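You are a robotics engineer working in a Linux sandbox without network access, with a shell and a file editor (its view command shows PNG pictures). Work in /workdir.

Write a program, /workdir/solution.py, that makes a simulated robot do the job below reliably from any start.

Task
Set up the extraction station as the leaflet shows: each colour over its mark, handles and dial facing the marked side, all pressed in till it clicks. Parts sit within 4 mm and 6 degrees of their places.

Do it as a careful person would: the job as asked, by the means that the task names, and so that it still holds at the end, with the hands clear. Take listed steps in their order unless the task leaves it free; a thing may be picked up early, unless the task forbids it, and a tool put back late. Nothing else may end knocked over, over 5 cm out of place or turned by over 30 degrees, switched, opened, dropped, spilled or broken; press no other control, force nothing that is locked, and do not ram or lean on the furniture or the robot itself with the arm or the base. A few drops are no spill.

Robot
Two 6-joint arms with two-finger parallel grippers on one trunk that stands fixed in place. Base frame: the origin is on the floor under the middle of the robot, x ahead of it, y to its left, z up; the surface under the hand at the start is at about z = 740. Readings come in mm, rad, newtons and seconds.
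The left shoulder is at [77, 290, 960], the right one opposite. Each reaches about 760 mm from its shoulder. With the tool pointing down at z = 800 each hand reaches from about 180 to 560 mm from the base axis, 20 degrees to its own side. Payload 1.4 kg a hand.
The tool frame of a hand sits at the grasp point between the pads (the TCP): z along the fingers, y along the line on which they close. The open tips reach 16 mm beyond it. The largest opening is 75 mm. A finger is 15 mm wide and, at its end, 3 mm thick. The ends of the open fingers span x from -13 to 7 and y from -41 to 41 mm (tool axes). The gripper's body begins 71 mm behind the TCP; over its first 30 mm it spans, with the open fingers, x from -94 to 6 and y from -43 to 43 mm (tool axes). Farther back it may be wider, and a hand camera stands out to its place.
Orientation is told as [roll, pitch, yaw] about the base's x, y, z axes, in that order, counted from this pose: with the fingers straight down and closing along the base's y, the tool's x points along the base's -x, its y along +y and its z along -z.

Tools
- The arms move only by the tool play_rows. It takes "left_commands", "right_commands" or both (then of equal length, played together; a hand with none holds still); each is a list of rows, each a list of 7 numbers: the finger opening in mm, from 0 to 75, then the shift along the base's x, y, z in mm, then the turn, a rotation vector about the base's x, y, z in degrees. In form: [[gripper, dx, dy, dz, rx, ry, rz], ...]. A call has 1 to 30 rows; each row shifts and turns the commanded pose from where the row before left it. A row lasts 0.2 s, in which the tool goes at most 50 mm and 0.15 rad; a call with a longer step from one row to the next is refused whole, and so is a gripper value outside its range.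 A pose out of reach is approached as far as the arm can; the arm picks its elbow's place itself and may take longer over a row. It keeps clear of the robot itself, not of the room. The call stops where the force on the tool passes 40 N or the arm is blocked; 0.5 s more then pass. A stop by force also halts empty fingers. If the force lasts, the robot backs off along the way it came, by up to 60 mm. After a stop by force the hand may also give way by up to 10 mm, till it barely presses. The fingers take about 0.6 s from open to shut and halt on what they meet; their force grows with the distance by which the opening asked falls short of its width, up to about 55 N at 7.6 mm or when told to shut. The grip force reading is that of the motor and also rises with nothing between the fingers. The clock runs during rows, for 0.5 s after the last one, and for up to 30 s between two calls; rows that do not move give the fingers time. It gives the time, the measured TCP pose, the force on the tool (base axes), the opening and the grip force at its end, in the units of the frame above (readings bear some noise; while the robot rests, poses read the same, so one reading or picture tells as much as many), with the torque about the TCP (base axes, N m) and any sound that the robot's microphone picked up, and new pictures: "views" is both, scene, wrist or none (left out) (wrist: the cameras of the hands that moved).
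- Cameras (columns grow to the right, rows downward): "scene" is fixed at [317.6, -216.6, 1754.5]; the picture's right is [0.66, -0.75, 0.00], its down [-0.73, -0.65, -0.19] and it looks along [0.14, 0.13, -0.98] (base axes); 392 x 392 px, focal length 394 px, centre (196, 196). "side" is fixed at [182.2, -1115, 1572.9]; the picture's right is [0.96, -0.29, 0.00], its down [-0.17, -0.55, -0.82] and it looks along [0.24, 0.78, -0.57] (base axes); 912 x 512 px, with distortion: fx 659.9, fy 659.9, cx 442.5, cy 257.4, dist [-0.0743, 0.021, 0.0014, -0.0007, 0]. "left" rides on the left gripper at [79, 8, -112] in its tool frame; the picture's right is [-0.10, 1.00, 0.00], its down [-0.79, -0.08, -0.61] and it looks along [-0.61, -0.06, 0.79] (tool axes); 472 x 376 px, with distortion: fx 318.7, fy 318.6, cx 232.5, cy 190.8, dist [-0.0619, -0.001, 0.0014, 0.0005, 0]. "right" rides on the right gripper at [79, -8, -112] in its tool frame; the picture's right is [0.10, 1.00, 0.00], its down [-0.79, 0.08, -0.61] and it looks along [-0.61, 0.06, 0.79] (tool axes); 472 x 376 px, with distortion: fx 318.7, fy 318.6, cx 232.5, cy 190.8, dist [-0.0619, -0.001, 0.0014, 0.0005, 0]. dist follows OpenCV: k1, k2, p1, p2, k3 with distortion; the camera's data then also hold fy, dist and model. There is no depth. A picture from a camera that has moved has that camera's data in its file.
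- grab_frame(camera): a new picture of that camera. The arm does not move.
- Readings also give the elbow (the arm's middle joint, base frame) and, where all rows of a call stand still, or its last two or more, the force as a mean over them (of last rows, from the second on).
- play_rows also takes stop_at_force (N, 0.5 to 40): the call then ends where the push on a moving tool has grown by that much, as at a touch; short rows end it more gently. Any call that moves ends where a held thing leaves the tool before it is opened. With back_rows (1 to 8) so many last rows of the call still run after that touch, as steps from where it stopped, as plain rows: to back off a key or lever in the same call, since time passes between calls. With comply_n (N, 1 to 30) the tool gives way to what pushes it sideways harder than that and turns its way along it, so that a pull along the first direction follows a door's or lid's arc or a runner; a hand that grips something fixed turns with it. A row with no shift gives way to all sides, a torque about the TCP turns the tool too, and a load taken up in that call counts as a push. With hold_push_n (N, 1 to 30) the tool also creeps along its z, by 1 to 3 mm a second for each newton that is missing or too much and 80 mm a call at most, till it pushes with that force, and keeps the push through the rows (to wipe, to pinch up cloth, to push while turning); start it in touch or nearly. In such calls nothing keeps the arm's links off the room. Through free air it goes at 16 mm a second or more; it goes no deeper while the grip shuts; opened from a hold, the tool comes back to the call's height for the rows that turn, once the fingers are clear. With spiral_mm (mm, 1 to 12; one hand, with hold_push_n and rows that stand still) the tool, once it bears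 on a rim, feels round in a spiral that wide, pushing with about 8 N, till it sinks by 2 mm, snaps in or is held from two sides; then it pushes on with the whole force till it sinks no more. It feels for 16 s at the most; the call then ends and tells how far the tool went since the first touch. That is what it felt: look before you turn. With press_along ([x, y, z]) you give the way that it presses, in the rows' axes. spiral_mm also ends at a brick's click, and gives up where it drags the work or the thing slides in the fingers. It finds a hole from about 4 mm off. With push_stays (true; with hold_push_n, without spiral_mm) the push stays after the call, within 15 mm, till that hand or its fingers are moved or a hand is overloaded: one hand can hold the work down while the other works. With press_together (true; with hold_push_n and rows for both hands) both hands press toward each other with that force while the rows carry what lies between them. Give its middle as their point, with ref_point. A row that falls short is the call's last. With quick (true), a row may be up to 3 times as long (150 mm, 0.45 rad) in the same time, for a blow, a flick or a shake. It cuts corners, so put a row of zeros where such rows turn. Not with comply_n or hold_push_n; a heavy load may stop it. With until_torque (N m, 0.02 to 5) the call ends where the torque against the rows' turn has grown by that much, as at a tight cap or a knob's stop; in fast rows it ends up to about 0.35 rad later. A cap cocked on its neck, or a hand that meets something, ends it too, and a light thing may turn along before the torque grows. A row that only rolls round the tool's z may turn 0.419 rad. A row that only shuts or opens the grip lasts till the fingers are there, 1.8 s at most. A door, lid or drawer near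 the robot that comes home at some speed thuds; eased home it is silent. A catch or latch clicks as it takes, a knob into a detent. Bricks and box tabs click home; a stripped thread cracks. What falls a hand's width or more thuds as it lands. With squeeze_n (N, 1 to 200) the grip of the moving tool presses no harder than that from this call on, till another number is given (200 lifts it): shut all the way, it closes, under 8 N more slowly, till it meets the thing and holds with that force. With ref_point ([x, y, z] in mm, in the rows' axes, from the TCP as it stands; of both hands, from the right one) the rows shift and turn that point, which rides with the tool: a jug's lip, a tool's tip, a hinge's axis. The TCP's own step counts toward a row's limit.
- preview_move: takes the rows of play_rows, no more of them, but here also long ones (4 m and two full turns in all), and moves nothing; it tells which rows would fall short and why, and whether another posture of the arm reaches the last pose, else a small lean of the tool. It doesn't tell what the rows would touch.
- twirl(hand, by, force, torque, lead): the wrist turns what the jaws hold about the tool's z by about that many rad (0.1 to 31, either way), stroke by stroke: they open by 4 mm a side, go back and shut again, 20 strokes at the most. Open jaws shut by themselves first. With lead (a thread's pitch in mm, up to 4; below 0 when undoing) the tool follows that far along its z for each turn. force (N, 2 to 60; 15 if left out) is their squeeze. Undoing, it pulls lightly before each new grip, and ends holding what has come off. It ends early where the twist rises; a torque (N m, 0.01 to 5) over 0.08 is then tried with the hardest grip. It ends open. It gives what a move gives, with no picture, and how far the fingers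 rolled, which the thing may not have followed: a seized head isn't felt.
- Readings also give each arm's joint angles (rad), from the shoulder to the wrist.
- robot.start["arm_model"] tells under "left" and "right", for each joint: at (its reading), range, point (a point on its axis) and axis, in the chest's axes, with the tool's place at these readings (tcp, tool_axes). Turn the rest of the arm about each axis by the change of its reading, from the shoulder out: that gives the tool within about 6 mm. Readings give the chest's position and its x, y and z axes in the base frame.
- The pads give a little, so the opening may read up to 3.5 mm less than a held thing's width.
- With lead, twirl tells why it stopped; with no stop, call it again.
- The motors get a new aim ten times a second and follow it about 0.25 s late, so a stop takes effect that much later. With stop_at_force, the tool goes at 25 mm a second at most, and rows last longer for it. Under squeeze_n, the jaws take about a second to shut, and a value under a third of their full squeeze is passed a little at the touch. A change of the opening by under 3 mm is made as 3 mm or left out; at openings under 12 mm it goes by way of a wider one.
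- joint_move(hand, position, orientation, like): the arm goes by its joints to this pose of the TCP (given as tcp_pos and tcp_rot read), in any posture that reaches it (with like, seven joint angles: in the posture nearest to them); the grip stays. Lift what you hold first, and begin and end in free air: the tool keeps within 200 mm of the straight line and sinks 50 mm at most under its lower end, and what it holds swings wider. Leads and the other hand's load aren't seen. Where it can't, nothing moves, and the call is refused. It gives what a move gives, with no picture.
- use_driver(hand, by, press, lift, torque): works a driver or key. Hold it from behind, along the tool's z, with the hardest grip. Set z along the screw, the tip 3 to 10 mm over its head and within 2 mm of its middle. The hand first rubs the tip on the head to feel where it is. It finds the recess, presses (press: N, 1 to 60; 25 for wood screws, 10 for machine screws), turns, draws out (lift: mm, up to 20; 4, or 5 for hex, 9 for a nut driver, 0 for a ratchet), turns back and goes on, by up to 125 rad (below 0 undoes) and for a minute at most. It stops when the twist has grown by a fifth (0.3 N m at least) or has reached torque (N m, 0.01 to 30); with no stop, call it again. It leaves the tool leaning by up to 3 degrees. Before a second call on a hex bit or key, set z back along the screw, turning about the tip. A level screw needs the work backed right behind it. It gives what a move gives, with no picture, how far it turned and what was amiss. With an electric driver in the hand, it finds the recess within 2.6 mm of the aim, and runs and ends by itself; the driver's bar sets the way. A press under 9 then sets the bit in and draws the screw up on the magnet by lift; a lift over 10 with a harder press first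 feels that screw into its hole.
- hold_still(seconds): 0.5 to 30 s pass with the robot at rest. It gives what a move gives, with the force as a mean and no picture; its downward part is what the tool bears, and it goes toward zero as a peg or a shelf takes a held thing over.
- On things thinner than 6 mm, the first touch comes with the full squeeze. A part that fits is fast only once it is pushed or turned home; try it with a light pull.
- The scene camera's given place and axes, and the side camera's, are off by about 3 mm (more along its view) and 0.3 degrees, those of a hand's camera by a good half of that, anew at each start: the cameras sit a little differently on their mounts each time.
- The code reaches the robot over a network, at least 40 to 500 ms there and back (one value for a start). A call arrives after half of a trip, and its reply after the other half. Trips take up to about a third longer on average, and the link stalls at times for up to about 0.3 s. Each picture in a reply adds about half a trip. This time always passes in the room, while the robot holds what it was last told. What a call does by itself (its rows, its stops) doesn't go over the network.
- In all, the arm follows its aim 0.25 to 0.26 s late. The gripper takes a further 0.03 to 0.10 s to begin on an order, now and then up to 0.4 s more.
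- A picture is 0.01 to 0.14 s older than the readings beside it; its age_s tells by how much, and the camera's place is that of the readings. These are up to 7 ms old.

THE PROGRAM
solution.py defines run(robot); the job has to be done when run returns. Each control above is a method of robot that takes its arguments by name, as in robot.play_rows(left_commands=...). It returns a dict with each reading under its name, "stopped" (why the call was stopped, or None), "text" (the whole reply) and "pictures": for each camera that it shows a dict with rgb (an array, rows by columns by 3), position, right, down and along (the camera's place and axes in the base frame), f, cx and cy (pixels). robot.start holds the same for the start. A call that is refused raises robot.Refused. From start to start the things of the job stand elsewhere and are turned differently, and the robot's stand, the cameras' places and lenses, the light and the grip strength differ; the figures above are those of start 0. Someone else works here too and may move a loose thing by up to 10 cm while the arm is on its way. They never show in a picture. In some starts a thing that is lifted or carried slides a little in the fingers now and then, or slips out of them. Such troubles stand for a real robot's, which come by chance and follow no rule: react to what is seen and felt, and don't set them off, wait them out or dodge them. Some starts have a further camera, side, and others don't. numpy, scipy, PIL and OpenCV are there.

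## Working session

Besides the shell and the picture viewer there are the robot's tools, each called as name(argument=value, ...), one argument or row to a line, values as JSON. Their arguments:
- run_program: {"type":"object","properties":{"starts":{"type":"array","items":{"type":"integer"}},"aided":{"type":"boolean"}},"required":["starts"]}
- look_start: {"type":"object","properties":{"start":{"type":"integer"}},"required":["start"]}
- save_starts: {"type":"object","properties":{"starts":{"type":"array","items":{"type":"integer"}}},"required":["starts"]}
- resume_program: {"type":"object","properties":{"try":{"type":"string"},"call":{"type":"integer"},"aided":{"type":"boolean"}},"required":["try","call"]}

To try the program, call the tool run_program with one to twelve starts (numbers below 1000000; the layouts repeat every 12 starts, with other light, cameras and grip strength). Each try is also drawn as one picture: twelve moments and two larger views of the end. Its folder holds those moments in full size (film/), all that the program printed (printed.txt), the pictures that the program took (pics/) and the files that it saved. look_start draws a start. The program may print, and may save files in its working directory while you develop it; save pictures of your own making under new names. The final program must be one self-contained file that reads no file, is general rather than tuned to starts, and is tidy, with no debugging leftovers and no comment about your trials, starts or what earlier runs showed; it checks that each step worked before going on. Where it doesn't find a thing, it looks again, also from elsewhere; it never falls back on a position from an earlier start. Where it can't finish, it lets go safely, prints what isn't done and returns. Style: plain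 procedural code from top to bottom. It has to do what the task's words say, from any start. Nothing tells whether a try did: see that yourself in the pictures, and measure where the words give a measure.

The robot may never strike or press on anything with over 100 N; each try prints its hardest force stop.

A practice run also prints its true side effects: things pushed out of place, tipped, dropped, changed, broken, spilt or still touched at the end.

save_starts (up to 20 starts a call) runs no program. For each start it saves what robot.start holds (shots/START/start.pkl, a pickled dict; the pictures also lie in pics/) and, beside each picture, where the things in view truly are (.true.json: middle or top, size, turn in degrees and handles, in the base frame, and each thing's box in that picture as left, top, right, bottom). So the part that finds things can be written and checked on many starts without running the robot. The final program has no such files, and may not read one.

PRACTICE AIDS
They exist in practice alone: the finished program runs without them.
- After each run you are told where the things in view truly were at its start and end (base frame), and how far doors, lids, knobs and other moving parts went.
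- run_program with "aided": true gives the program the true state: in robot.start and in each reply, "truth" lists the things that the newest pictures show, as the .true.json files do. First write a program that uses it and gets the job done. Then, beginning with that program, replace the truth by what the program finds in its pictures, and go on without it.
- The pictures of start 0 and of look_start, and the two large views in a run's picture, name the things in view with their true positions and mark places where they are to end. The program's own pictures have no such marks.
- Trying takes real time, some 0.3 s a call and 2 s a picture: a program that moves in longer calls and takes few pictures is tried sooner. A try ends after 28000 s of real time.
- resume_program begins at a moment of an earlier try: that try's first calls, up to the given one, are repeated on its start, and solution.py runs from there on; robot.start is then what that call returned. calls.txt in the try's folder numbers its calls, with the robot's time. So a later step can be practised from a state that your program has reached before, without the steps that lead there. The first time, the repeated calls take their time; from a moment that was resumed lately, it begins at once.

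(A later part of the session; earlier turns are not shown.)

```bash
cd /workdir; cat src/b_models.py; cat lib.py show.py raw.py tr.py
```

```text
# ---------------------------------------------------------------- the things

PORT = np.array([113.2, 0, 50.6])


def port_model(eye):
    foot = PORT * [1, 1, 0]
    c = [rim(eye, PORT, 8.5, -1, YELLOW, -1), flanks(eye, foot, 8.5, 41.5, 50.6, YELLOW, 3),
         rim(eye, foot + 41.5 * Z, 8.5, 1, YELLOW),
         circle(PORT - 1.5 * Z, 3.3, -1, DARK, 12, shown=spokes(12) @ unit((eye - PORT) * [1, 1, 0]) < 0),
         outline(eye, (84, -11.5, 24.2), (124.4, 11.5, 41.5), DARK, 2, 6)]
    return np.vstack(c), [(113.2, 0, 8.5, 41.5, 47.6), ((84, -11.5, 24.2), (124.4, 11.5, 41.5))]


def tank_model(eye):
    port, solids = port_model(eye)
    c = [port, outline(eye, (-84, -42, 2), (84, 42, 92), EDGE, 2, 8)]
    for colour, x in enumerate(STATIONS):
        x0, x1, y, z0, z1 = x - 12.1, x + 12.1, -42.2, 9.4, 22
        c += [line((x0, y, z0), (x1, y, z0), Z, colour), line((x0, y, z1), (x1, y, z1), -Z, colour),
              line((x0, y, z0), (x0, y, z1), X, colour, k=5), line((x1, y, z0), (x1, y, z1), -X, colour, k=5)]
    c += [circle(np.array([x, y, .5]), 7, -1, DARK, 12) for x in (-74, 74) for y in (-33, 33)]
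    a, b = np.array([-108, 0, 32.3]), np.array([-90, 0, 32.3])
    e = unit(np.cross(X, eye - a))
    c += [line(a + side * 3.6 * e, b + side * 3.6 * e, -side * e, YELLOW, k=6) for side in (-1, 1)]
    return np.vstack(c), solids


def rack_model(eye):
    c = [outline(eye, (-72.5, -25, 36.7), (72.5, 25, 42.2), LIGHT, 9), outline(eye, (-76.5, -34, 0), (76.5, 34, 5), LIGHT, 9)]
    for colour, x in enumerate(STATIONS):
        centre = np.array([x, 0, 42.2])
        c += [circle(centre, 13, -1, colour, 32), circle(centre, 9.2, 1, colour, 32)]
    for foot in (-24 * X, 24 * X):
        c += [flanks(eye, foot, 5.8, 44, 76, DARK), rim(eye, foot + 42.2 * Z, 5.8, 1, DARK, k=12),
              rim(eye, foot + 80 * Z, 4.6, -1, DARK, -1, k=12)]
    return np.vstack(c), [(-24, 0, 6.3, 42.2, 80), (24, 0, 6.3, 42.2, 80), ((-72.5, -25, 36.7), (72.5, 25, 42.2)),
                          ((-72, -20, 4), (-66, 20, 41)), ((66, -20, 4), (72, 20, 41))]


def top_model(eye):
    c = [outline(eye, (-85, -43, 12), (85, 43, 20), LIGHT, 6)]
    for colour, x in enumerate(STATIONS):
        centre = np.array([x, 0, 37])
        c += [circle(centre, 11.3, -1, colour, 32), circle(centre, 7.4, 1, colour, 32), circle(centre, 3, -1, DARK, 12)]
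    for side in (-1, 1):
        c += [line((-68, 13 * side, 37), (68, 13 * side, 37), -side * Y, LIGHT, side * eye[1] > 30),
              line((-79, 43 * side, 20), (79, 43 * side, 20), -side * Y, LIGHT, side * eye[1] > 90)]
    return np.vstack(c), [((-68, -13, 20), (68, 13, 37)), ((-84, -42, 13), (84, 42, 19))]


def block_model(eye):
    return outline(eye, (-66, -88, 0), (66, 88, 26), DARK, 8, 16), [((-65, -87, 1), (65, 87, 25.5))]


def band(eye, r, z0, z1, colour, k=6):
    return np.vstack([flanks(eye, 0 * Z, r, z0, z1, colour, k), rim(eye, z0 * Z, r, 1, colour)])


def tube_model(eye, colour):
    return np.vstack([band(eye, 8.1, 52.4, 70, colour), rim(eye, 70 * Z, 8.1, -1, colour),
                      flanks(eye, 0 * Z, 8.1, 14, 50, LIGHT)]), [(0, 0, 8.2, 8, 75)]


def cartridge_model(eye, colour):
    return np.vstack([band(eye, 7.8, 42.3, 57.9, colour), rim(eye, 57.9 * Z, 7.8, -1, colour),
                      circle(66 * Z, 6.4, 1, LIGHT, 16), rim(eye, 66 * Z, 9.3, -1, LIGHT, -1),
                      flanks(eye, 0 * Z, 7.6, 9, 42, LIGHT, 10), rim(eye, 8.5 * Z, 7.6, 1, LIGHT)]), [(0, 0, 7.5, 9, 63)]


def stopcock_model(eye, colour):
    lo, hi = np.array([-2.1, -15.8, 9.4]), np.array([2.1, -10.2, 26.5])
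    c = [band(eye, 6.9, 26.5, 34.7, colour, 4), rim(eye, 34.7 * Z, 6.9, -1, colour, -1), outline(eye, lo, hi, colour, .5, 3)]
    for p in corners(lo, hi)[::2]:
        out = np.sign(p - (lo + hi) / 2) * [1, 1, 0]
        facing = out * (eye - p) > 0
        c.append(line(p, p + Z * 17.1, -unit(out), colour, facing[0] != facing[1], 5))
    return np.vstack(c), [(0, 0, 6.9, 8, 33), (lo, hi)]


def gauge_model(eye, colour):
    centre = 41 * Z
    lean = spokes(32, Y) @ unit(eye - centre)
    return np.vstack([circle(centre - 7.8 * Y, 18, -1, LIGHT, 32, Y, eye[1] < -20),
                      circle(centre + 7.8 * Y, 19.8, -1, DARK, 32, Y, lean * eye[1] < -.15 * abs(eye[1])),
                      circle(centre - 7.8 * Y, 19.8, -1, DARK, 32, Y, lean * eye[1] > .15 * abs(eye[1]))]), []


# For each kind of part: its model, radius and length; over its foot, the height of its colour and of
# the grip; in the stand, its row, its foot's height and its hole's radius; at the station, what takes
# it, its foot's height there, how deep it goes in, and the opening with which the fingers leave it.
PARTS = {kind: dict(zip('model r length band grip row foot hole host seat depth leave'.split(), values)) for kind, values in dict(
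    tube=(tube_model, 8.1, 75, 61, 73, 22, 12, 8.6, 'rack', 4.0, 38, 20),
    stopcock=(stopcock_model, 6.9, 35, 31, 31, -66, 18, 3.0, 'top', 29.0, 8, 34),
    cartridge=(cartridge_model, 7.8, 66, 50, 48, -22, 4, 8.3, 'top', 55.7, 8, 34),
    gauge=(gauge_model, 19.8, 61, 41, 45, 66, 18, 3.3, 'tank', 42.6, 8, 46)).items()}


def part_model(part):
    return lambda eye: part['model'](eye, part['colour'])


def hole_model(part):
    return lambda eye: (circle((26 - part['foot']) * Z, part['hole'], -1, DARK, 16), [])


def part_corners(part):
    return corners((-part['r'], -part['r'], 0), (part['r'], part['r'], part['length']))


def seat_of(part):
    return np.array([PORT[0] if part['kind'] == 'gauge' else STATIONS[part['colour']], 0, part['seat']])


def full_stock():
    return [dict(spec, kind=kind, colour=COLOUR, at='stand', place=np.array([x, spec['row'], spec['foot']]))
            for kind, spec in PARTS.items() for x in ([0] if kind == 'gauge' else [-44, 0, 44])]


def stand_model(parts):
    return joined((block_model, 0 * Z), *[((part_model if p['at'] == 'stand' else hole_model)(p), p['place']) for p in parts])


def stand_spots(parts):
    spots = [(*p['place'][:2], p['foot'] + p['band'], p['colour'], .5) for p in parts if p['at'] == 'stand' and p['kind'] != 'gauge']
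    spots += [(x, y, 20, DARK, .25) for x in (-58, -22, 22, 58) for y in (-80, -44, 0, 44, 80)]
    return spots + [(x, y, 20, DARK, -.15) for x in (-84, 84) for y in (-60, 0, 60)] + [
        (x, y, 20, DARK, -.15) for x in (-40, 0, 40) for y in (-115, 110)]


def ring_spots(y, z):
    return [(x, y, z, colour, 1) for colour, x in enumerate(STATIONS)]
import sys,time,json,pickle,glob
dbg_resume=lambda r:False
for _f in ['a_vision','b_models','c_arm','e_steps']: exec(compile(open(f'/workdir/src/{_f}.py').read(),_f,'exec'))
from PIL import Image
np.set_printoptions(precision=1,suppress=True,linewidth=220)
class _R: start=pickle.load(open('/workdir/shots/0/start.pkl','rb'))
wake(_R)
def runlog(n):
    d=sorted(glob.glob(f'/workdir/runs/{int(n):03d}_*'))[0]
    return pickle.load(open(d+'/log.pkl','rb'))
def getview(V):
    p=dict(V['picture']);p['rgb']=cv2.imdecode(p['rgb'],1)
    return covered(dict(make_view(p),T=V['T'],H=V['H']),gripper_bodies(V['H'],V['width']),5)
def draw(v,items,s=3,crop=True,margin=15,mask=False):
    im=v['rgb'].copy()
    if mask: im[v['free']==0,2]|=64
    im=cv2.resize(im,None,fx=s,fy=s,interpolation=cv2.INTER_CUBIC);al=[]
    for model,T in items:
        p,uv,n,w=find_edges(v,model,T,2)
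        m=project(v,apply(T,p));al.append(m)
        for a,b,nn,ww in zip(m,uv,n,w):
            ok=ww>0.3 and abs((a-b)@nn)<1
            cv2.circle(im,tuple(np.round(((a+.5)*s-.5)*16).astype(int)),20,(0,255,0) if ok else (255,0,255),-1,cv2.LINE_AA,4)
    al=np.vstack(al) if al else []
    if crop and len(al):
        lo=np.maximum(al.min(0)-margin,0).astype(int)*s;hi=(al.max(0)+margin).astype(int)*s
        im=im[lo[1]:hi[1],lo[0]:hi[0]]
    return np.ascontiguousarray(im[::-1,::-1])
def sheet(ims,out='v/a.png',W=1900):
    Sh=np.zeros((8000,W,3),np.uint8);x=y=h=0
    for im in ims:
        im=im[:,:W]
        if x+im.shape[1]>W:x=0;y+=h;h=0
        Sh[y:y+im.shape[0],x:x+im.shape[1]]=im;x+=im.shape[1]+4;h=max(h,im.shape[0]+4)
    Image.fromarray(Sh[:y+h]).save(out)
from lib import *
# show.py run scale ids...
L,V=runlog(sys.argv[1]);s=float(sys.argv[2]);ims=[]
for i in map(int,sys.argv[3:]):
    v=getview(V[i]);it=[]
    for name,T,sh,met,stock,done in V[i].get('fits',[]):
        S.update(parts=[dict(p,**PARTS[p['kind']]) for p in stock],done=done);it.append((port_model if name=='port' else model_of(name)[0] if isinstance(name,str) else part_model(dict(PARTS[name[0]],colour=name[1])),T))
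    im=draw(v,it,s,crop=False);cv2.putText(im,'#%d %s'%(i,V[i]['hand']),(5,25),0,.8,(255,255,0),2);ims.append(im)
sheet(ims)
from lib import *
# raw.py run scale x0 y0 x1 y1 ids...   (upright picture coordinates)
L,V=runlog(sys.argv[1]);s=float(sys.argv[2]);x0,y0,x1,y1=map(int,sys.argv[3:7]);ims=[]
for i in map(int,sys.argv[7:]):
    im=np.ascontiguousarray(getview(V[i])['rgb'][::-1,::-1][y0:y1,x0:x1])
    im=cv2.resize(im,None,fx=s,fy=s,interpolation=cv2.INTER_CUBIC);cv2.putText(im,'#%d'%i,(5,25),0,.8,(255,255,0),2);ims.append(im)
sheet(ims)
from lib import *
# tr.py run name... : truth of things over the calls
L,V=runlog(sys.argv[1]);last=None
for i,l in enumerate(L):
    r=l['reply'];t=[(x['name'][:9],x['centre'],x['yaw'],x['tilt']) for x in r.get('truth',[]) if any(n in x['name'] for n in sys.argv[2:])]
    if t!=last: print(i+1,'%.0fs'%r['time_s'],r['left_tcp_pos'],r['left_width'],t)
    last=t
```

```bash
cd /workdir; python3 - <<'E'
import re
t=open('lib.py').read()
t=t.replace("""    d=sorted(glob.glob(f'/workdir/runs/{int(n):03d}_*'))[0]
""","""    n=str(n).split('s')
    d=sorted(glob.glob(f'/workdir/runs/{int(n[0]):03d}_*'+('start'+n[1] if len(n)>1 else '')))[0]
""")
open('lib.py','w').write(t)
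E
grep -n "=====" runs/016_start3/printed.txt; awk '/===== tube0/{f=1} f' runs/016_start3/printed.txt | head -90
```

```text
10:[5 11s] ===== survey calls so far 11
63:[32 78s] ===== rack calls so far 54
99:[49 116s] ===== tube2 calls so far 79
130:[65 149s] ===== tube1 calls so far 102
159:[80 181s] ===== tube0 calls so far 123
[80 181s] ===== tube0 calls so far 123
[81 183s]   see #43 tank [ 305.9 -145.3  749.4] rpy [   0.6    0.  -135.9] 0.81 153
[82 187s]   see #44 top [ 634.8 -367.3  732. ] rpy [  1.4  -0.  -77.2] 1.00 267
[82 187s] approach top pitch 35.00 off [ 3.1  5.  -5.6  0.7 -0.6 -0.1]
[83 189s]   at grasp [-0.3 -1.8 -2.6]
[84 193s] drawn [([481.0, -341.0, 758.0], -107.0, 0)] [ 0.8  1.4 -1.3  0.4 -0.   0.4]
[85 195s]   see #45 top [ 484.5 -343.4  731.8] rpy [   0.1   -0.3 -108.4] 1.00 261
[86 200s]   see #46 top [ 482.2 -339.7  736.9] rpy [   0.3   -0.9 -107.7] 1.00 250
[86 200s] approach top pitch 0.00 off [-2.6  1.8  3.8 -0.6  0.1  0. ]
[87 203s]   at grasp [ 1.  -1.1 -0.1]
[88 204s] body grip 25.70 [([480.0, -341.0, 759.0], -107.0, 0)]
[90 210s]   see #47 top [ 301.3 -146.   872.3] rpy [   0.4   -0.4 -135.8] 0.99 104
[90 210s] held [ 2.9 -0.2  0.4  0.3  0.4 -0. ]
[91 212s] settle right [ 0.5  0.  -0.8] [0.5 0.1 0.2] sag [-2.  -4.6  1.3 -3.2 -0.4 -5.7]
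[91 212s]   see #48 tank [ 304.7 -143.2  748.3] rpy [   1.     0.3 -135.6] 0.82 154
[91 212s]   see #48 top [ 299.1 -153.9  864.9] rpy [   0.3    0.5 -138.4] 0.77 139
[91 212s] rel [ 10.9   5.7 116.6] [-0.6  0.1 -2.8] [([301.0, -139.0, 877.0], -136.0, 1)] [([302.0, -137.0, 786.0], -134.0, 0)]
[91 212s]   see #49 top [ 303.8 -143.4  857.4] rpy [  -0.6    0.  -136.1] 0.98 103
[91 212s] held [ 0. -0. -0.  0.  0. -0.]
[92 214s] settle right [ 0.5  1.1 -1.6] [-0.3  0.2  0.1] sag [-0.5  0.7 -2.3 -2.3  0.4 -5.3]
[92 214s]   see #50 tank [ 301.  -141.   745.4] rpy [  -0.     0.  -135.6] 0.80 150
[92 214s]   see #50 top [ 299.2 -140.   845.4] rpy [  -0.8    0.5 -135.3] 0.88 167
[92 214s] rel [  0.5  -2.  100. ] [-0.8  0.5  0.3] [([304.0, -128.0, 860.0], -133.0, 1)] [([302.0, -137.0, 786.0], -134.0, 0)]
[94 218s] down [-2.5 -0.7 -6.7  0.1  1.   0.2]
[94 218s]   see #51 tank [ 301.1 -140.7  746. ] rpy [   0.3   -0.  -135.5] 0.80 151
[94 218s]   see #51 top [ 304.5 -141.9  831.9] rpy [   1.1    0.7 -136. ] 0.96 176
[94 218s] rel [-1.5  3.7 85.9] [ 0.9  0.7 -0.5] [([308.0, -129.0, 847.0], -133.0, 2)] [([302.0, -137.0, 786.0], -134.0, 0)]
[95 220s]   see #52 top [ 310.1 -131.3  846.7] rpy [   0.     0.5 -133.2] 0.99 104
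[95 220s] held [-0.1  0.   0.1 -0.1 -0.3 -0. ]
[96 222s] settle right [-0.1  0.6 -1.1] [ 0.1  0.2 -0. ] sag [-0.4  2.8 -2.7 -2.9 -1.  -5.2]
[96 222s]   see #53 tank [ 300.5 -140.1  744.8] rpy [  -0.1    0.  -135.5] 0.80 151
[96 222s]   see #53 top [ 301.8 -142.7  843.2] rpy [   0.5   -0.2 -136.1] 0.90 167
[96 222s] rel [ 0.9  2.7 98.4] [ 0.6 -0.2 -0.6] [([306.0, -130.0, 859.0], -133.0, 1)] [([302.0, -137.0, 786.0], -134.0, 0)]
[96 222s]   see #54 top [ 309.4 -133.9  840.3] rpy [   0.6   -0.2 -133.8] 0.99 104
[96 222s] held [-0.  0. -0. -0. -0.  0.]
[97 225s] settle right [ 0.2  0.1 -0.3] [ 0.3 -0.2  0.1] sag [-0.8  0.7  0.1 -6.6 -2.  -6.2]
[97 225s]   see #55 tank [ 300.7 -140.3  745.4] rpy [   0.1    0.  -135.5] 0.80 151
[97 225s]   see #55 top [ 300.9 -138.8  838.2] rpy [  -0.1    2.4 -135.3] 0.93 178
[97 225s] rel [-1.2 -0.8 92.8] [-0.2  2.4  0.1] [([305.0, -127.0, 853.0], -133.0, 3)] [([302.0, -137.0, 786.0], -134.0, 0)]
[97 225s]   see #56 top [ 310.1 -129.3  834.5] rpy [   0.1    4.8 -133.3] 0.99 103
[97 225s] held [-1.3 -0.1  5.4  0.1 -2.4 -0. ]
[98 227s] settle right [ 0.3 -0.2  0.3] [-0.  -0.  -0.2] sag [-1.3  0.9 -0.6 -5.9 -1.7 -5.2]
[98 227s]   see #57 tank [ 300.5 -140.3  745. ] rpy [  -0.1   -0.  -135.5] 0.83 157
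[98 227s]   see #57 top [ 300.5 -141.6  846.8] rpy [   0.4   -2.5 -135.8] 0.88 163
[98 227s] rel [  0.9   0.7 101.8] [ 0.5 -2.5 -0.3] [([305.0, -128.0, 862.0], -133.0, 1)] [([302.0, -137.0, 786.0], -134.0, 0)]
[98 227s]   see #58 top [ 307.  -133.2  844.5] rpy [   0.5   -2.5 -133.3] 0.99 103
[98 227s] held [-0.1  0.   0.  -0.1 -0.1  0. ]
[99 230s] settle right [-1.  -0.   0.3] [-0.1 -0.1 -0.1] sag [-0.4 -0.9  1.3 -6.2 -1.2 -3.1]
[99 230s]   see #59 tank [ 300.8 -140.3  745.4] rpy [  -0.     0.1 -135.4] 0.80 152
[99 230s]   see #59 top [ 300.6 -139.6  843.9] rpy [  -0.8    0.  -135. ] 0.90 172
[99 230s] rel [-0.4 -0.7 98.5] [-0.7 -0.   0.4] [([305.0, -128.0, 859.0], -132.0, 1)] [([302.0, -137.0, 786.0], -134.0, 0)]
[101 234s] down [-0.9 -1.2 -8.5 -0.2  0.1  0.1]
[101 234s]   see #60 tank [ 300.8 -140.9  745.2] rpy [  -0.    -0.1 -135.6] 0.80 151
[101 234s]   see #60 top [ 301.5 -140.6  834.6] rpy [   0.5    0.1 -135.3] 0.96 176
[101 234s] rel [-0.6  0.2 89.4] [0.5 0.3 0.3] [([305.0, -128.0, 849.0], -133.0, 1)] [([302.0, -137.0, 786.0], -134.0, 0)]
[102 235s]   see #61 top [ 308.8 -131.8  847. ] rpy [   0.3   -0.1 -133.3] 0.99 103
[102 235s] held [-0.  -0.  -0.  -0.  -0.1  0. ]
[103 237s] settle right [-0.9  0.3 -0. ] [ 0.1 -0.  -0.1] sag [ 0.5 -2.3  3.2 -7.1 -1.6 -1.6]
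[103 237s]   see #62 tank [ 301.1 -140.5  745.3] rpy [  -0.    -0.  -135.6] 0.82 154
[103 237s]   see #62 top [ 302.1 -141.   843.4] rpy [   0.3    0.1 -135.5] 0.91 171
[103 237s] rel [-0.3  1.  98.1] [0.3 0.1 0.2] [([306.0, -128.0, 858.0], -133.0, 1)] [([302.0, -137.0, 786.0], -134.0, 0)]
[105 241s] down [-0.7 -1.2 -8.3 -0.2  0.   0.1]
[105 241s]   see #63 tank [ 301.4 -140.6  745.7] rpy [   0.2    0.1 -135.5] 0.81 152
[105 241s]   see #63 top [ 301.5 -140.4  834.8] rpy [   0.2    0.2 -135.5] 0.95 173
[105 241s] rel [-0.3  0.3 89.1] [-0.   0.1  0.1] [([305.0, -128.0, 849.0], -133.0, 1)] [([302.0, -137.0, 786.0], -134.0, 0)]
[106 243s]   see #64 top [ 310.4 -131.8  845.8] rpy [   0.2   -0.1 -133.4] 0.99 103
[106 243s] held [-0. -0.  0.  0. -0. -0.]
[107 245s] settle right [-1.2 -0.2  0. ] [-0.1  0.2  0.1] sag [ 1.1 -2.3  3.7 -5.5 -2.3 -2.1]
[107 245s]   see #65 tank [ 300.4 -139.8  745.3] rpy [  -0.2    0.  -135.5] 0.81 153
[107 245s]   see #65 top [ 302.5 -141.1  842.6] rpy [   0.2   -0.1 -136. ] 0.91 169
[107 245s] rel [-0.7  2.  97.4] [ 0.3 -0.1 -0.5] [([306.0, -128.0, 858.0], -133.0, 1)] [([302.0, -137.0, 786.0], -134.0, 0)]
[109 249s] down [-0.9 -0.7 -8.2  0.3  0.4 -0.1]
[109 249s]   see #66 tank [ 301.  -140.3  745.8] rpy [   0.1    0.1 -135.4] 0.79 149
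[109 249s]   see #66 top [ 301.2 -140.   834.7] rpy [   0.3    0.2 -134.9] 0.95 182
[109 249s] rel [-0.5  0.  88.9] [0.2 0.1 0.5] [([305.0, -128.0, 849.0], -132.0, 1)] [([302.0, -137.0, 786.0], -134.0, 0)]
[110 250s]   see #67 top [ 309.2 -130.5  847. ] rpy [   0.     0.4 -133.4] 0.99 102
[110 250s] held [-0.1  0.   0.  -0.1 -0.1  0. ]
[111 252s] settle right [-0.9 -0.8  0.3] [-0.1  0.   0.1] sag [ 1.4 -4.   5.7 -5.1 -1.7 -2.8]
[111 252s]   see #68 tank [ 300.5 -140.5  745.5] rpy [   0.    -0.1 -135.5] 0.81 153
[111 252s]   see #68 top [ 301.4 -139.5  843.4] rpy [  -0.1    0.1 -135.5] 0.89 165
[111 252s] rel [-1.3 -0.1 97.9] [-0.1  0.2 -0. ] [([305.0, -126.0, 859.0], -133.0, 1)] [([302.0, -137.0, 786.0], -134.0, 0)]
[113 256s] down [-1.  -0.7 -8.  -0.1  0.2 -0.1]
[113 256s]   see #69 tank [ 300.8 -140.3  745.4] rpy [  -0.     0.  -135.4] 0.80 151
[113 256s]   see #69 top [ 300.9 -139.6  834.3] rpy [  -0.4    0.3 -134.9] 0.93 179
[113 256s] rel [-0.5 -0.5 88.9] [-0.3  0.3  0.5] [([305.0, -128.0, 849.0], -132.0, 1)] [([302.0, -137.0, 786.0], -134.0, 0)]
[114 258s]   see #70 top [ 308.5 -130.1  847.7] rpy [   0.3   -0.  -132.9] 0.99 103
[114 258s] held [-0.  -0.   0.   0.  -0.1 -0. ]
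[115 260s] settle right [-0.9  0.1  0.9] [-0.3  0.  -0. ] sag [ 3.2 -4.   4.5 -1.9  0.  -0.8]
[115 260s]   see #71 tank [ 301.  -140.6  745.4] rpy [   0.1   -0.1 -135.5] 0.82 154
[115 260s]   see #71 top [ 302.  -140.1  842.6] rpy [  -0.4    0.2 -135.4] 0.88 167
```

```bash
cd /workdir; awk '/===== tube0/{f=1} /===== top/{f=0} f' runs/016_start0/printed.txt | grep "rel\|down\|grip"; echo; awk '/===== survey/{f=1} /===== rack/{f=0} f' runs/016_start3/printed.txt | grep "rel\|down\|grip\|left"; grep "done" runs/016_start3/printed.txt;  echo; awk '/===== survey/{f=1} /===== rack/{f=0} f' runs/016_start0/printed.txt | grep "rel\|down\|grip\|left"; grep "done" runs/016_start0/printed.txt; tail -32 runs/016_start3/printed.txt | cut -c1-250
```

```text
[81 177s] body grip 25.90 [([482.0, -335.0, 759.0], -106.0, 0)]
[84 185s] rel [ -4.8   1.5 108. ] [ 0.8 -0.2  5.1] [([319.0, -100.0, 866.0], -126.0, 1)] [([310.0, -110.0, 786.0], -132.0, 0)]
[85 187s] rel [-0.6 -0.2 98.5] [-0.2 -0.1 -0.2] [([315.0, -103.0, 857.0], -131.0, 1)] [([310.0, -110.0, 786.0], -132.0, 0)]
[87 191s] down [-0.5  0.1  0.8 -0.1  0.1  0.4]
[87 191s] rel [ 0.3 -0.7 80.9] [-0.  -0.2  0. ] [([314.0, -104.0, 839.0], -132.0, 1)] [([310.0, -110.0, 786.0], -132.0, 0)]

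[8 19s] tank grip 5.90 [([528.0, -139.0, 786.0], -70.0, 0)] goal [ 320. -130.] lift 30
[9 26s] tank down 5.90 [([302.0, -136.0, 788.0], -134.0, 1)] [ 7.5  5.3 -5.3  1.3 -1.2  0.2]
[13 31s] tank left [([302.0, -137.0, 786.0], -134.0, 0)]
[17 42s] body grip 58.90 [([438.0, -378.0, 780.0], -95.0, 0)]
[20 49s] rel [ 10.   -5.7 118.7] [-6.6  0.8 -1. ] [([300.0, -139.0, 900.0], -135.0, 1)] [([302.0, -137.0, 786.0], -134.0, 0)]
[21 52s] rel [ 0.9  6.  97.2] [ 7.  -0.8 -1.1] [([307.0, -131.0, 879.0], -135.0, 5)] [([302.0, -137.0, 786.0], -134.0, 0)]
[22 55s] rel [ 0.6  2.4 97.7] [ 1.   0.  -0.3] [([307.0, -131.0, 880.0], -134.0, 2)] [([302.0, -137.0, 786.0], -134.0, 0)]
[24 59s] rel [-1.2 -3.2 99. ] [-2.5  0.4  1.3] [([307.0, -129.0, 880.0], -133.0, 3)] [([302.0, -137.0, 786.0], -134.0, 0)]
[25 62s] rel [ 1.   4.2 96.3] [ 1.1 -0.7 -1.3] [([307.0, -131.0, 879.0], -134.0, 0)] [([302.0, -137.0, 786.0], -134.0, 0)]
[26 64s] rel [-0.8 -1.3 99.3] [0.9 0.6 1.1] [([306.0, -129.0, 881.0], -133.0, 1)] [([302.0, -137.0, 786.0], -134.0, 0)]
[28 70s] down [ 0.4 -0.5 -2.   0.6  0.4  0.1]
[28 70s] rel [ 1.  -0.   8.6] [-0.1 -0.4 -0.5] [([307.0, -131.0, 790.0], -134.0, 1)] [([302.0, -137.0, 786.0], -134.0, 0)]
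[49 116s]   done blue tube [([274.0, -164.0, 787.0], -134.0, 0)] [([307.0, -130.0, 786.0], -134.0, 0)]
[65 149s]   done yellow tube [([307.0, -129.0, 787.0], -134.0, 0)] [([307.0, -130.0, 786.0], -134.0, 0)]
[80 181s]   done red tube [([341.0, -96.0, 787.0], -134.0, 0)] [([307.0, -130.0, 786.0], -134.0, 0)]

[8 18s] tank grip 5.90 [([514.0, -146.0, 786.0], -115.0, 0)] goal [ 325. -100.] lift 30
[9 24s] tank down 5.90 [([311.0, -109.0, 788.0], -131.0, 2)] [ 4.3  3.8 -3.9  1.  -0.6  0.1]
[13 29s] tank left [([310.0, -110.0, 786.0], -132.0, 0)]
[17 39s] body grip 58.80 [([426.0, -404.0, 780.0], -84.0, 0)]
[20 47s] rel [ -1.5   0.8 106.5] [ 1.1 -1.5  4.4] [([316.0, -101.0, 889.0], -127.0, 1)] [([310.0, -110.0, 786.0], -132.0, 0)]
[21 49s] rel [-0.4 -1.2 96.1] [-0.1  0.1  0.1] [([314.0, -102.0, 878.0], -131.0, 1)] [([310.0, -110.0, 786.0], -132.0, 0)]
[23 55s] down [0.9 0.2 2.  0.6 0.2 0. ]
[23 55s] rel [1.1 0.  4.7] [ 0.7 -0.4 -0.4] [([314.0, -104.0, 786.0], -132.0, 0)] [([310.0, -110.0, 786.0], -132.0, 0)]
[42 94s]   done blue tube [([283.0, -139.0, 787.0], -131.0, 0)] [([315.0, -103.0, 786.0], -132.0, 0)]
[57 125s]   done yellow tube [([314.0, -105.0, 787.0], -133.0, 0)] [([314.0, -104.0, 786.0], -132.0, 0)]
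[72 155s]   done red tube [([345.0, -69.0, 787.0], -132.0, 0)] [([314.0, -104.0, 786.0], -132.0, 0)]
[109 231s]   done blue stopcock [([279.0, -137.0, 867.0], -133.0, 0)] [([315.0, -104.0, 838.0], -131.0, 0)]
[125 261s]   done yellow stopcock [([311.0, -101.0, 867.0], -132.0, 0)] [([315.0, -104.0, 838.0], -131.0, 0)]
[142 291s]   done red stopcock [([343.0, -65.0, 867.0], -130.0, 0)] [([315.0, -104.0, 838.0], -131.0, 0)]
[159 324s]   done blue cartridge [([283.0, -140.0, 909.0], -131.0, 0)] [([315.0, -104.0, 838.0], -132.0, 0)]
[176 355s]   done yellow cartridge [([315.0, -104.0, 909.0], -131.0, 0)] [([315.0, -104.0, 838.0], -132.0, 0)]
[193 386s]   done red cartridge [([347.0, -68.0, 909.0], -131.0, 0)] [([315.0, -104.0, 838.0], -132.0, 0)]
[119 267s] settle right [-0.8  0.3 -0.7] [ 0.2 -0.1 -0.3] sag [ 3.3 -5.9  8.1 -5.3 -1.4  1.4]
[119 267s]   see #74 tank [ 301.2 -140.6  746.6] rpy [   0.     0.  -135.4] 0.82 154
[119 267s]   see #74 top [ 302.1 -141.1  844.8] rpy [   0.6   -0.3 -135.3] 0.94 172
[119 267s] rel [-0.3  1.  98.2] [ 0.5 -0.3  0.1] [([305.0, -128.0, 859.0], -132.0, 1)] [([302.0, -137.0, 786.0], -134.0, 0)]
[121 271s] down [-0.5 -0.7 -7.9  0.2  0.2  0.1]
[121 271s]   see #75 tank [ 301.3 -140.8  746.2] rpy [   0.    -0.  -135.4] 0.80 150
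[121 271s]   see #75 top [ 300.5 -140.3  835.6] rpy [   0.1    0.  -135.1] 0.95 181
[121 271s] rel [ 0.3 -1.  89.4] [0.1 0.  0.4] [([304.0, -128.0, 850.0], -133.0, 1)] [([302.0, -137.0, 786.0], -134.0, 0)]
[122 273s]   see #76 top [ 309.4 -129.5  849.8] rpy [   0.1    0.2 -132.5] 1.00 103
[122 273s] held [-0.1  0.   0.  -0.  -0.1 -0. ]
[123 275s] settle right [-0.5  0.4 -0.9] [0.1 0.  0.2] sag [ 4.  -6.3 10.3 -7.6 -2.2  0.3]
[123 275s]   see #77 tank [ 301.4 -140.9  746.1] rpy [   0.    -0.  -135.5] 0.80 151
[123 275s]   see #77 top [ 301.  -139.7  846.1] rpy [  -0.2    0.3 -134.9] 0.92 174
[123 275s] rel [ -0.5  -1.1 100. ] [-0.2  0.3  0.6] [([305.0, -128.0, 860.0], -133.0, 1)] [([302.0, -137.0, 786.0], -134.0, 0)]
[125 279s] down [-3.  -1.2 -6.2  0.2  0.7  0.2]
[125 279s]   see #78 tank [ 301.4 -140.2  746.1] rpy [  -0.2    0.1 -135.3] 0.79 150
[125 279s]   see #78 top [ 304.7 -141.5  832.5] rpy [   0.8    0.4 -135.8] 0.94 171
[125 279s] rel [-1.6  3.  86.3] [ 1.   0.3 -0.4] [([308.0, -129.0, 847.0], -133.0, 1)] [([302.0, -137.0, 786.0], -134.0, 0)]
Traceback (most recent call last):
  File "solution.py", line 1132, in run
    try: _run(robot)
         ~~~~^^^^^^^
  File "solution.py", line 1121, in run
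    fit_body(step)
    ~~~~~~~~^^^^^^
  File "solution.py", line 1006, in fit_body
    raise Trouble('the %s does not go into the tank' % name)
<run_path>.Trouble: the top does not go into the tank
```

```bash
cd /workdir; OMP_NUM_THREADS=1 python3 show.py 16s3 2 60 69 51 70
```

```text
(no output)
```

View /workdir/v/a.png

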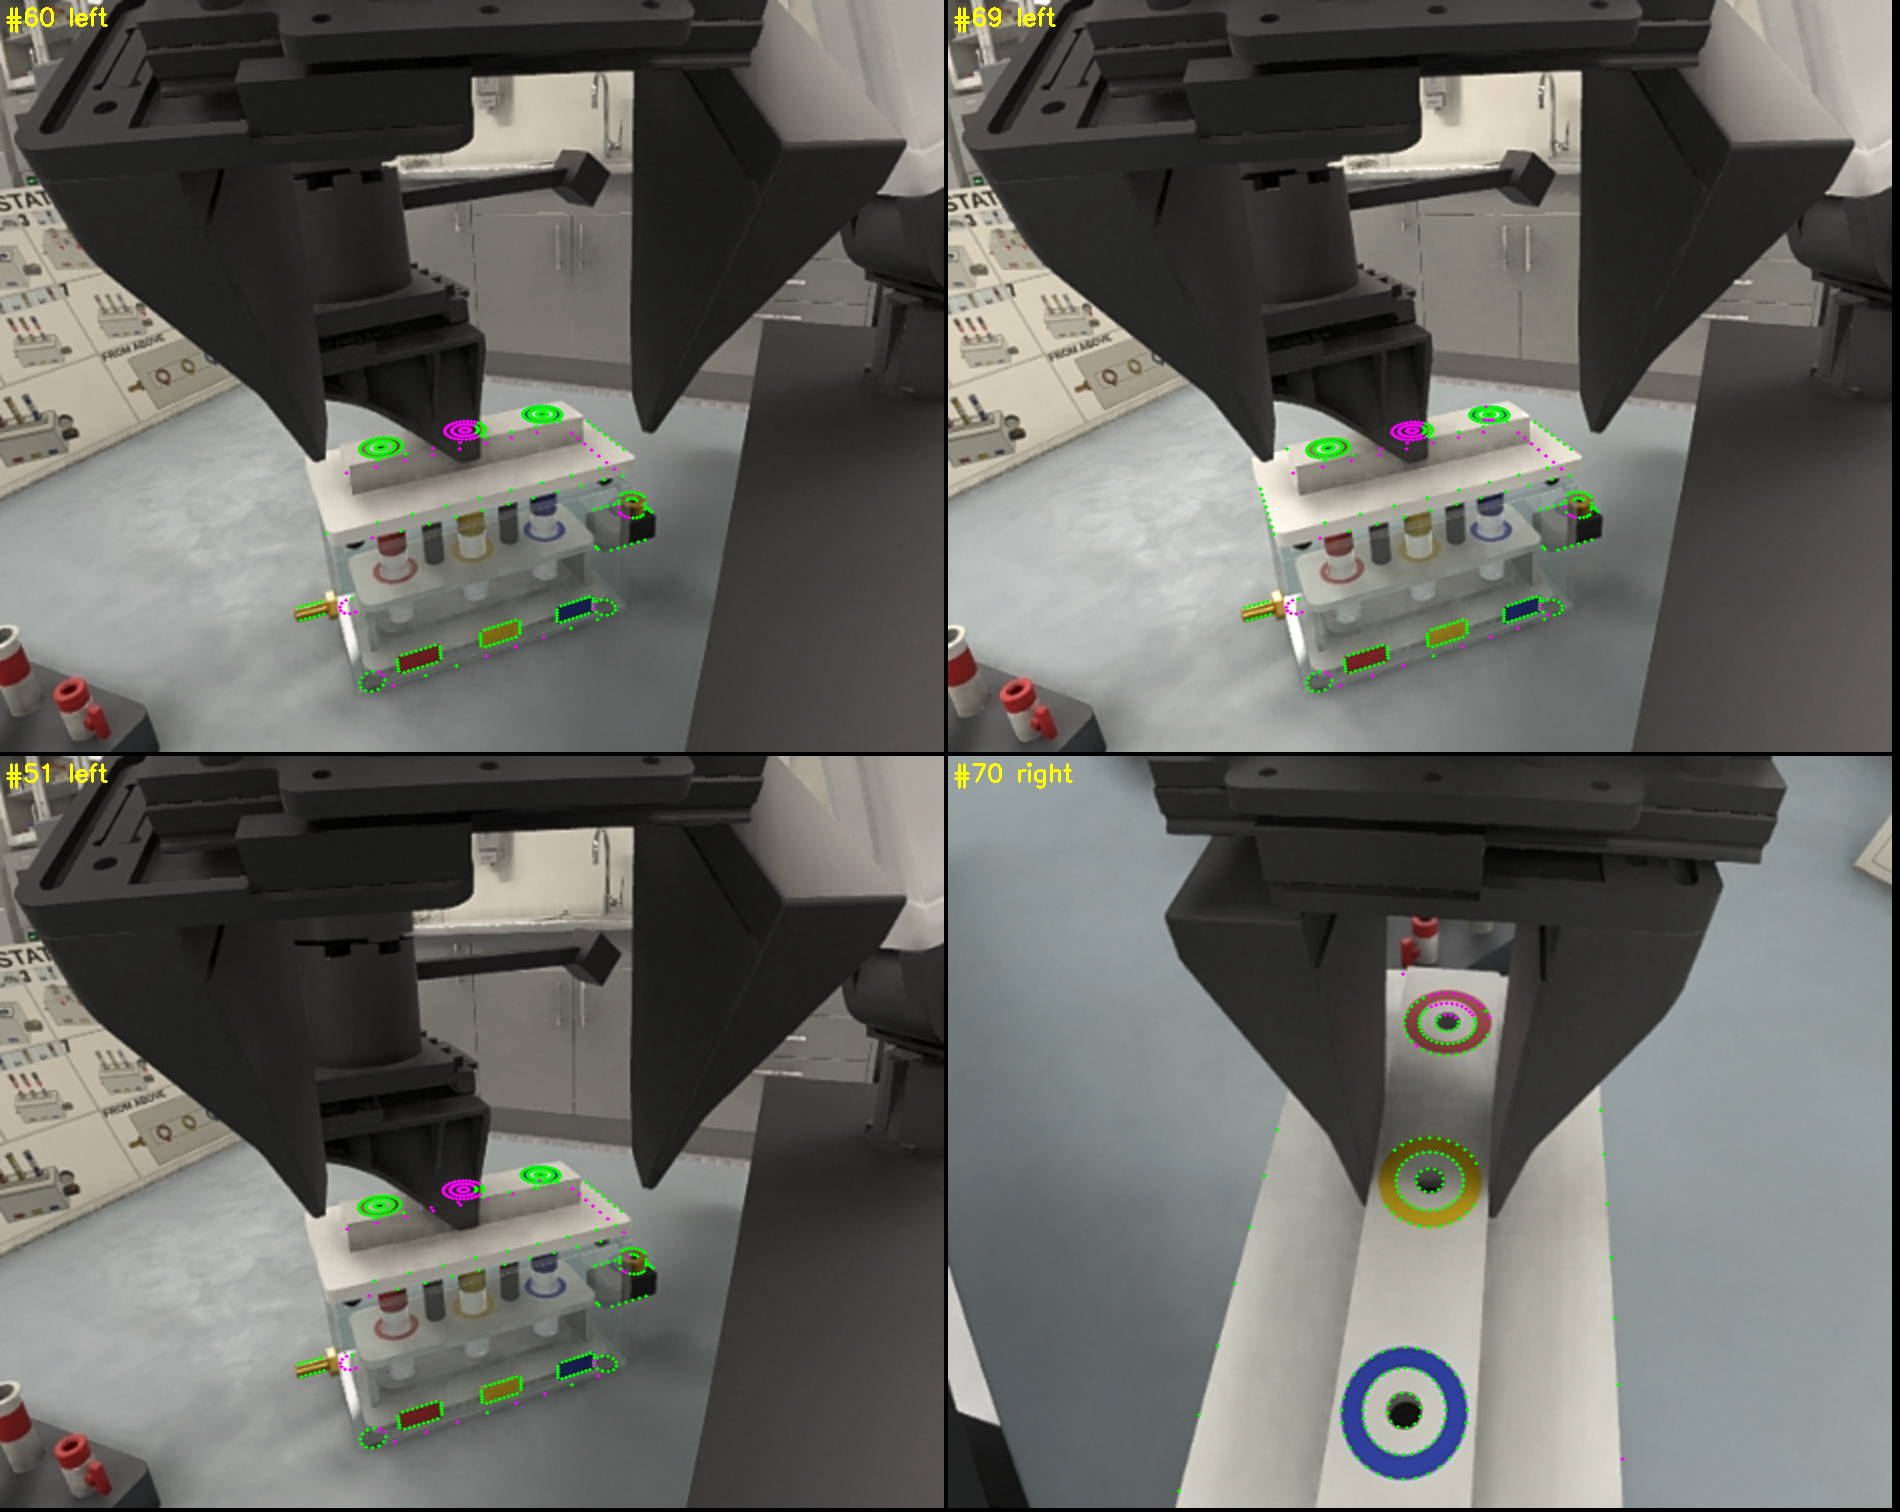

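```bash
cd /workdir; OMP_NUM_THREADS=1 python3 raw.py 16s3 4.6 140 160 345 360 48 60 51 43
```

```text
(no output)
```

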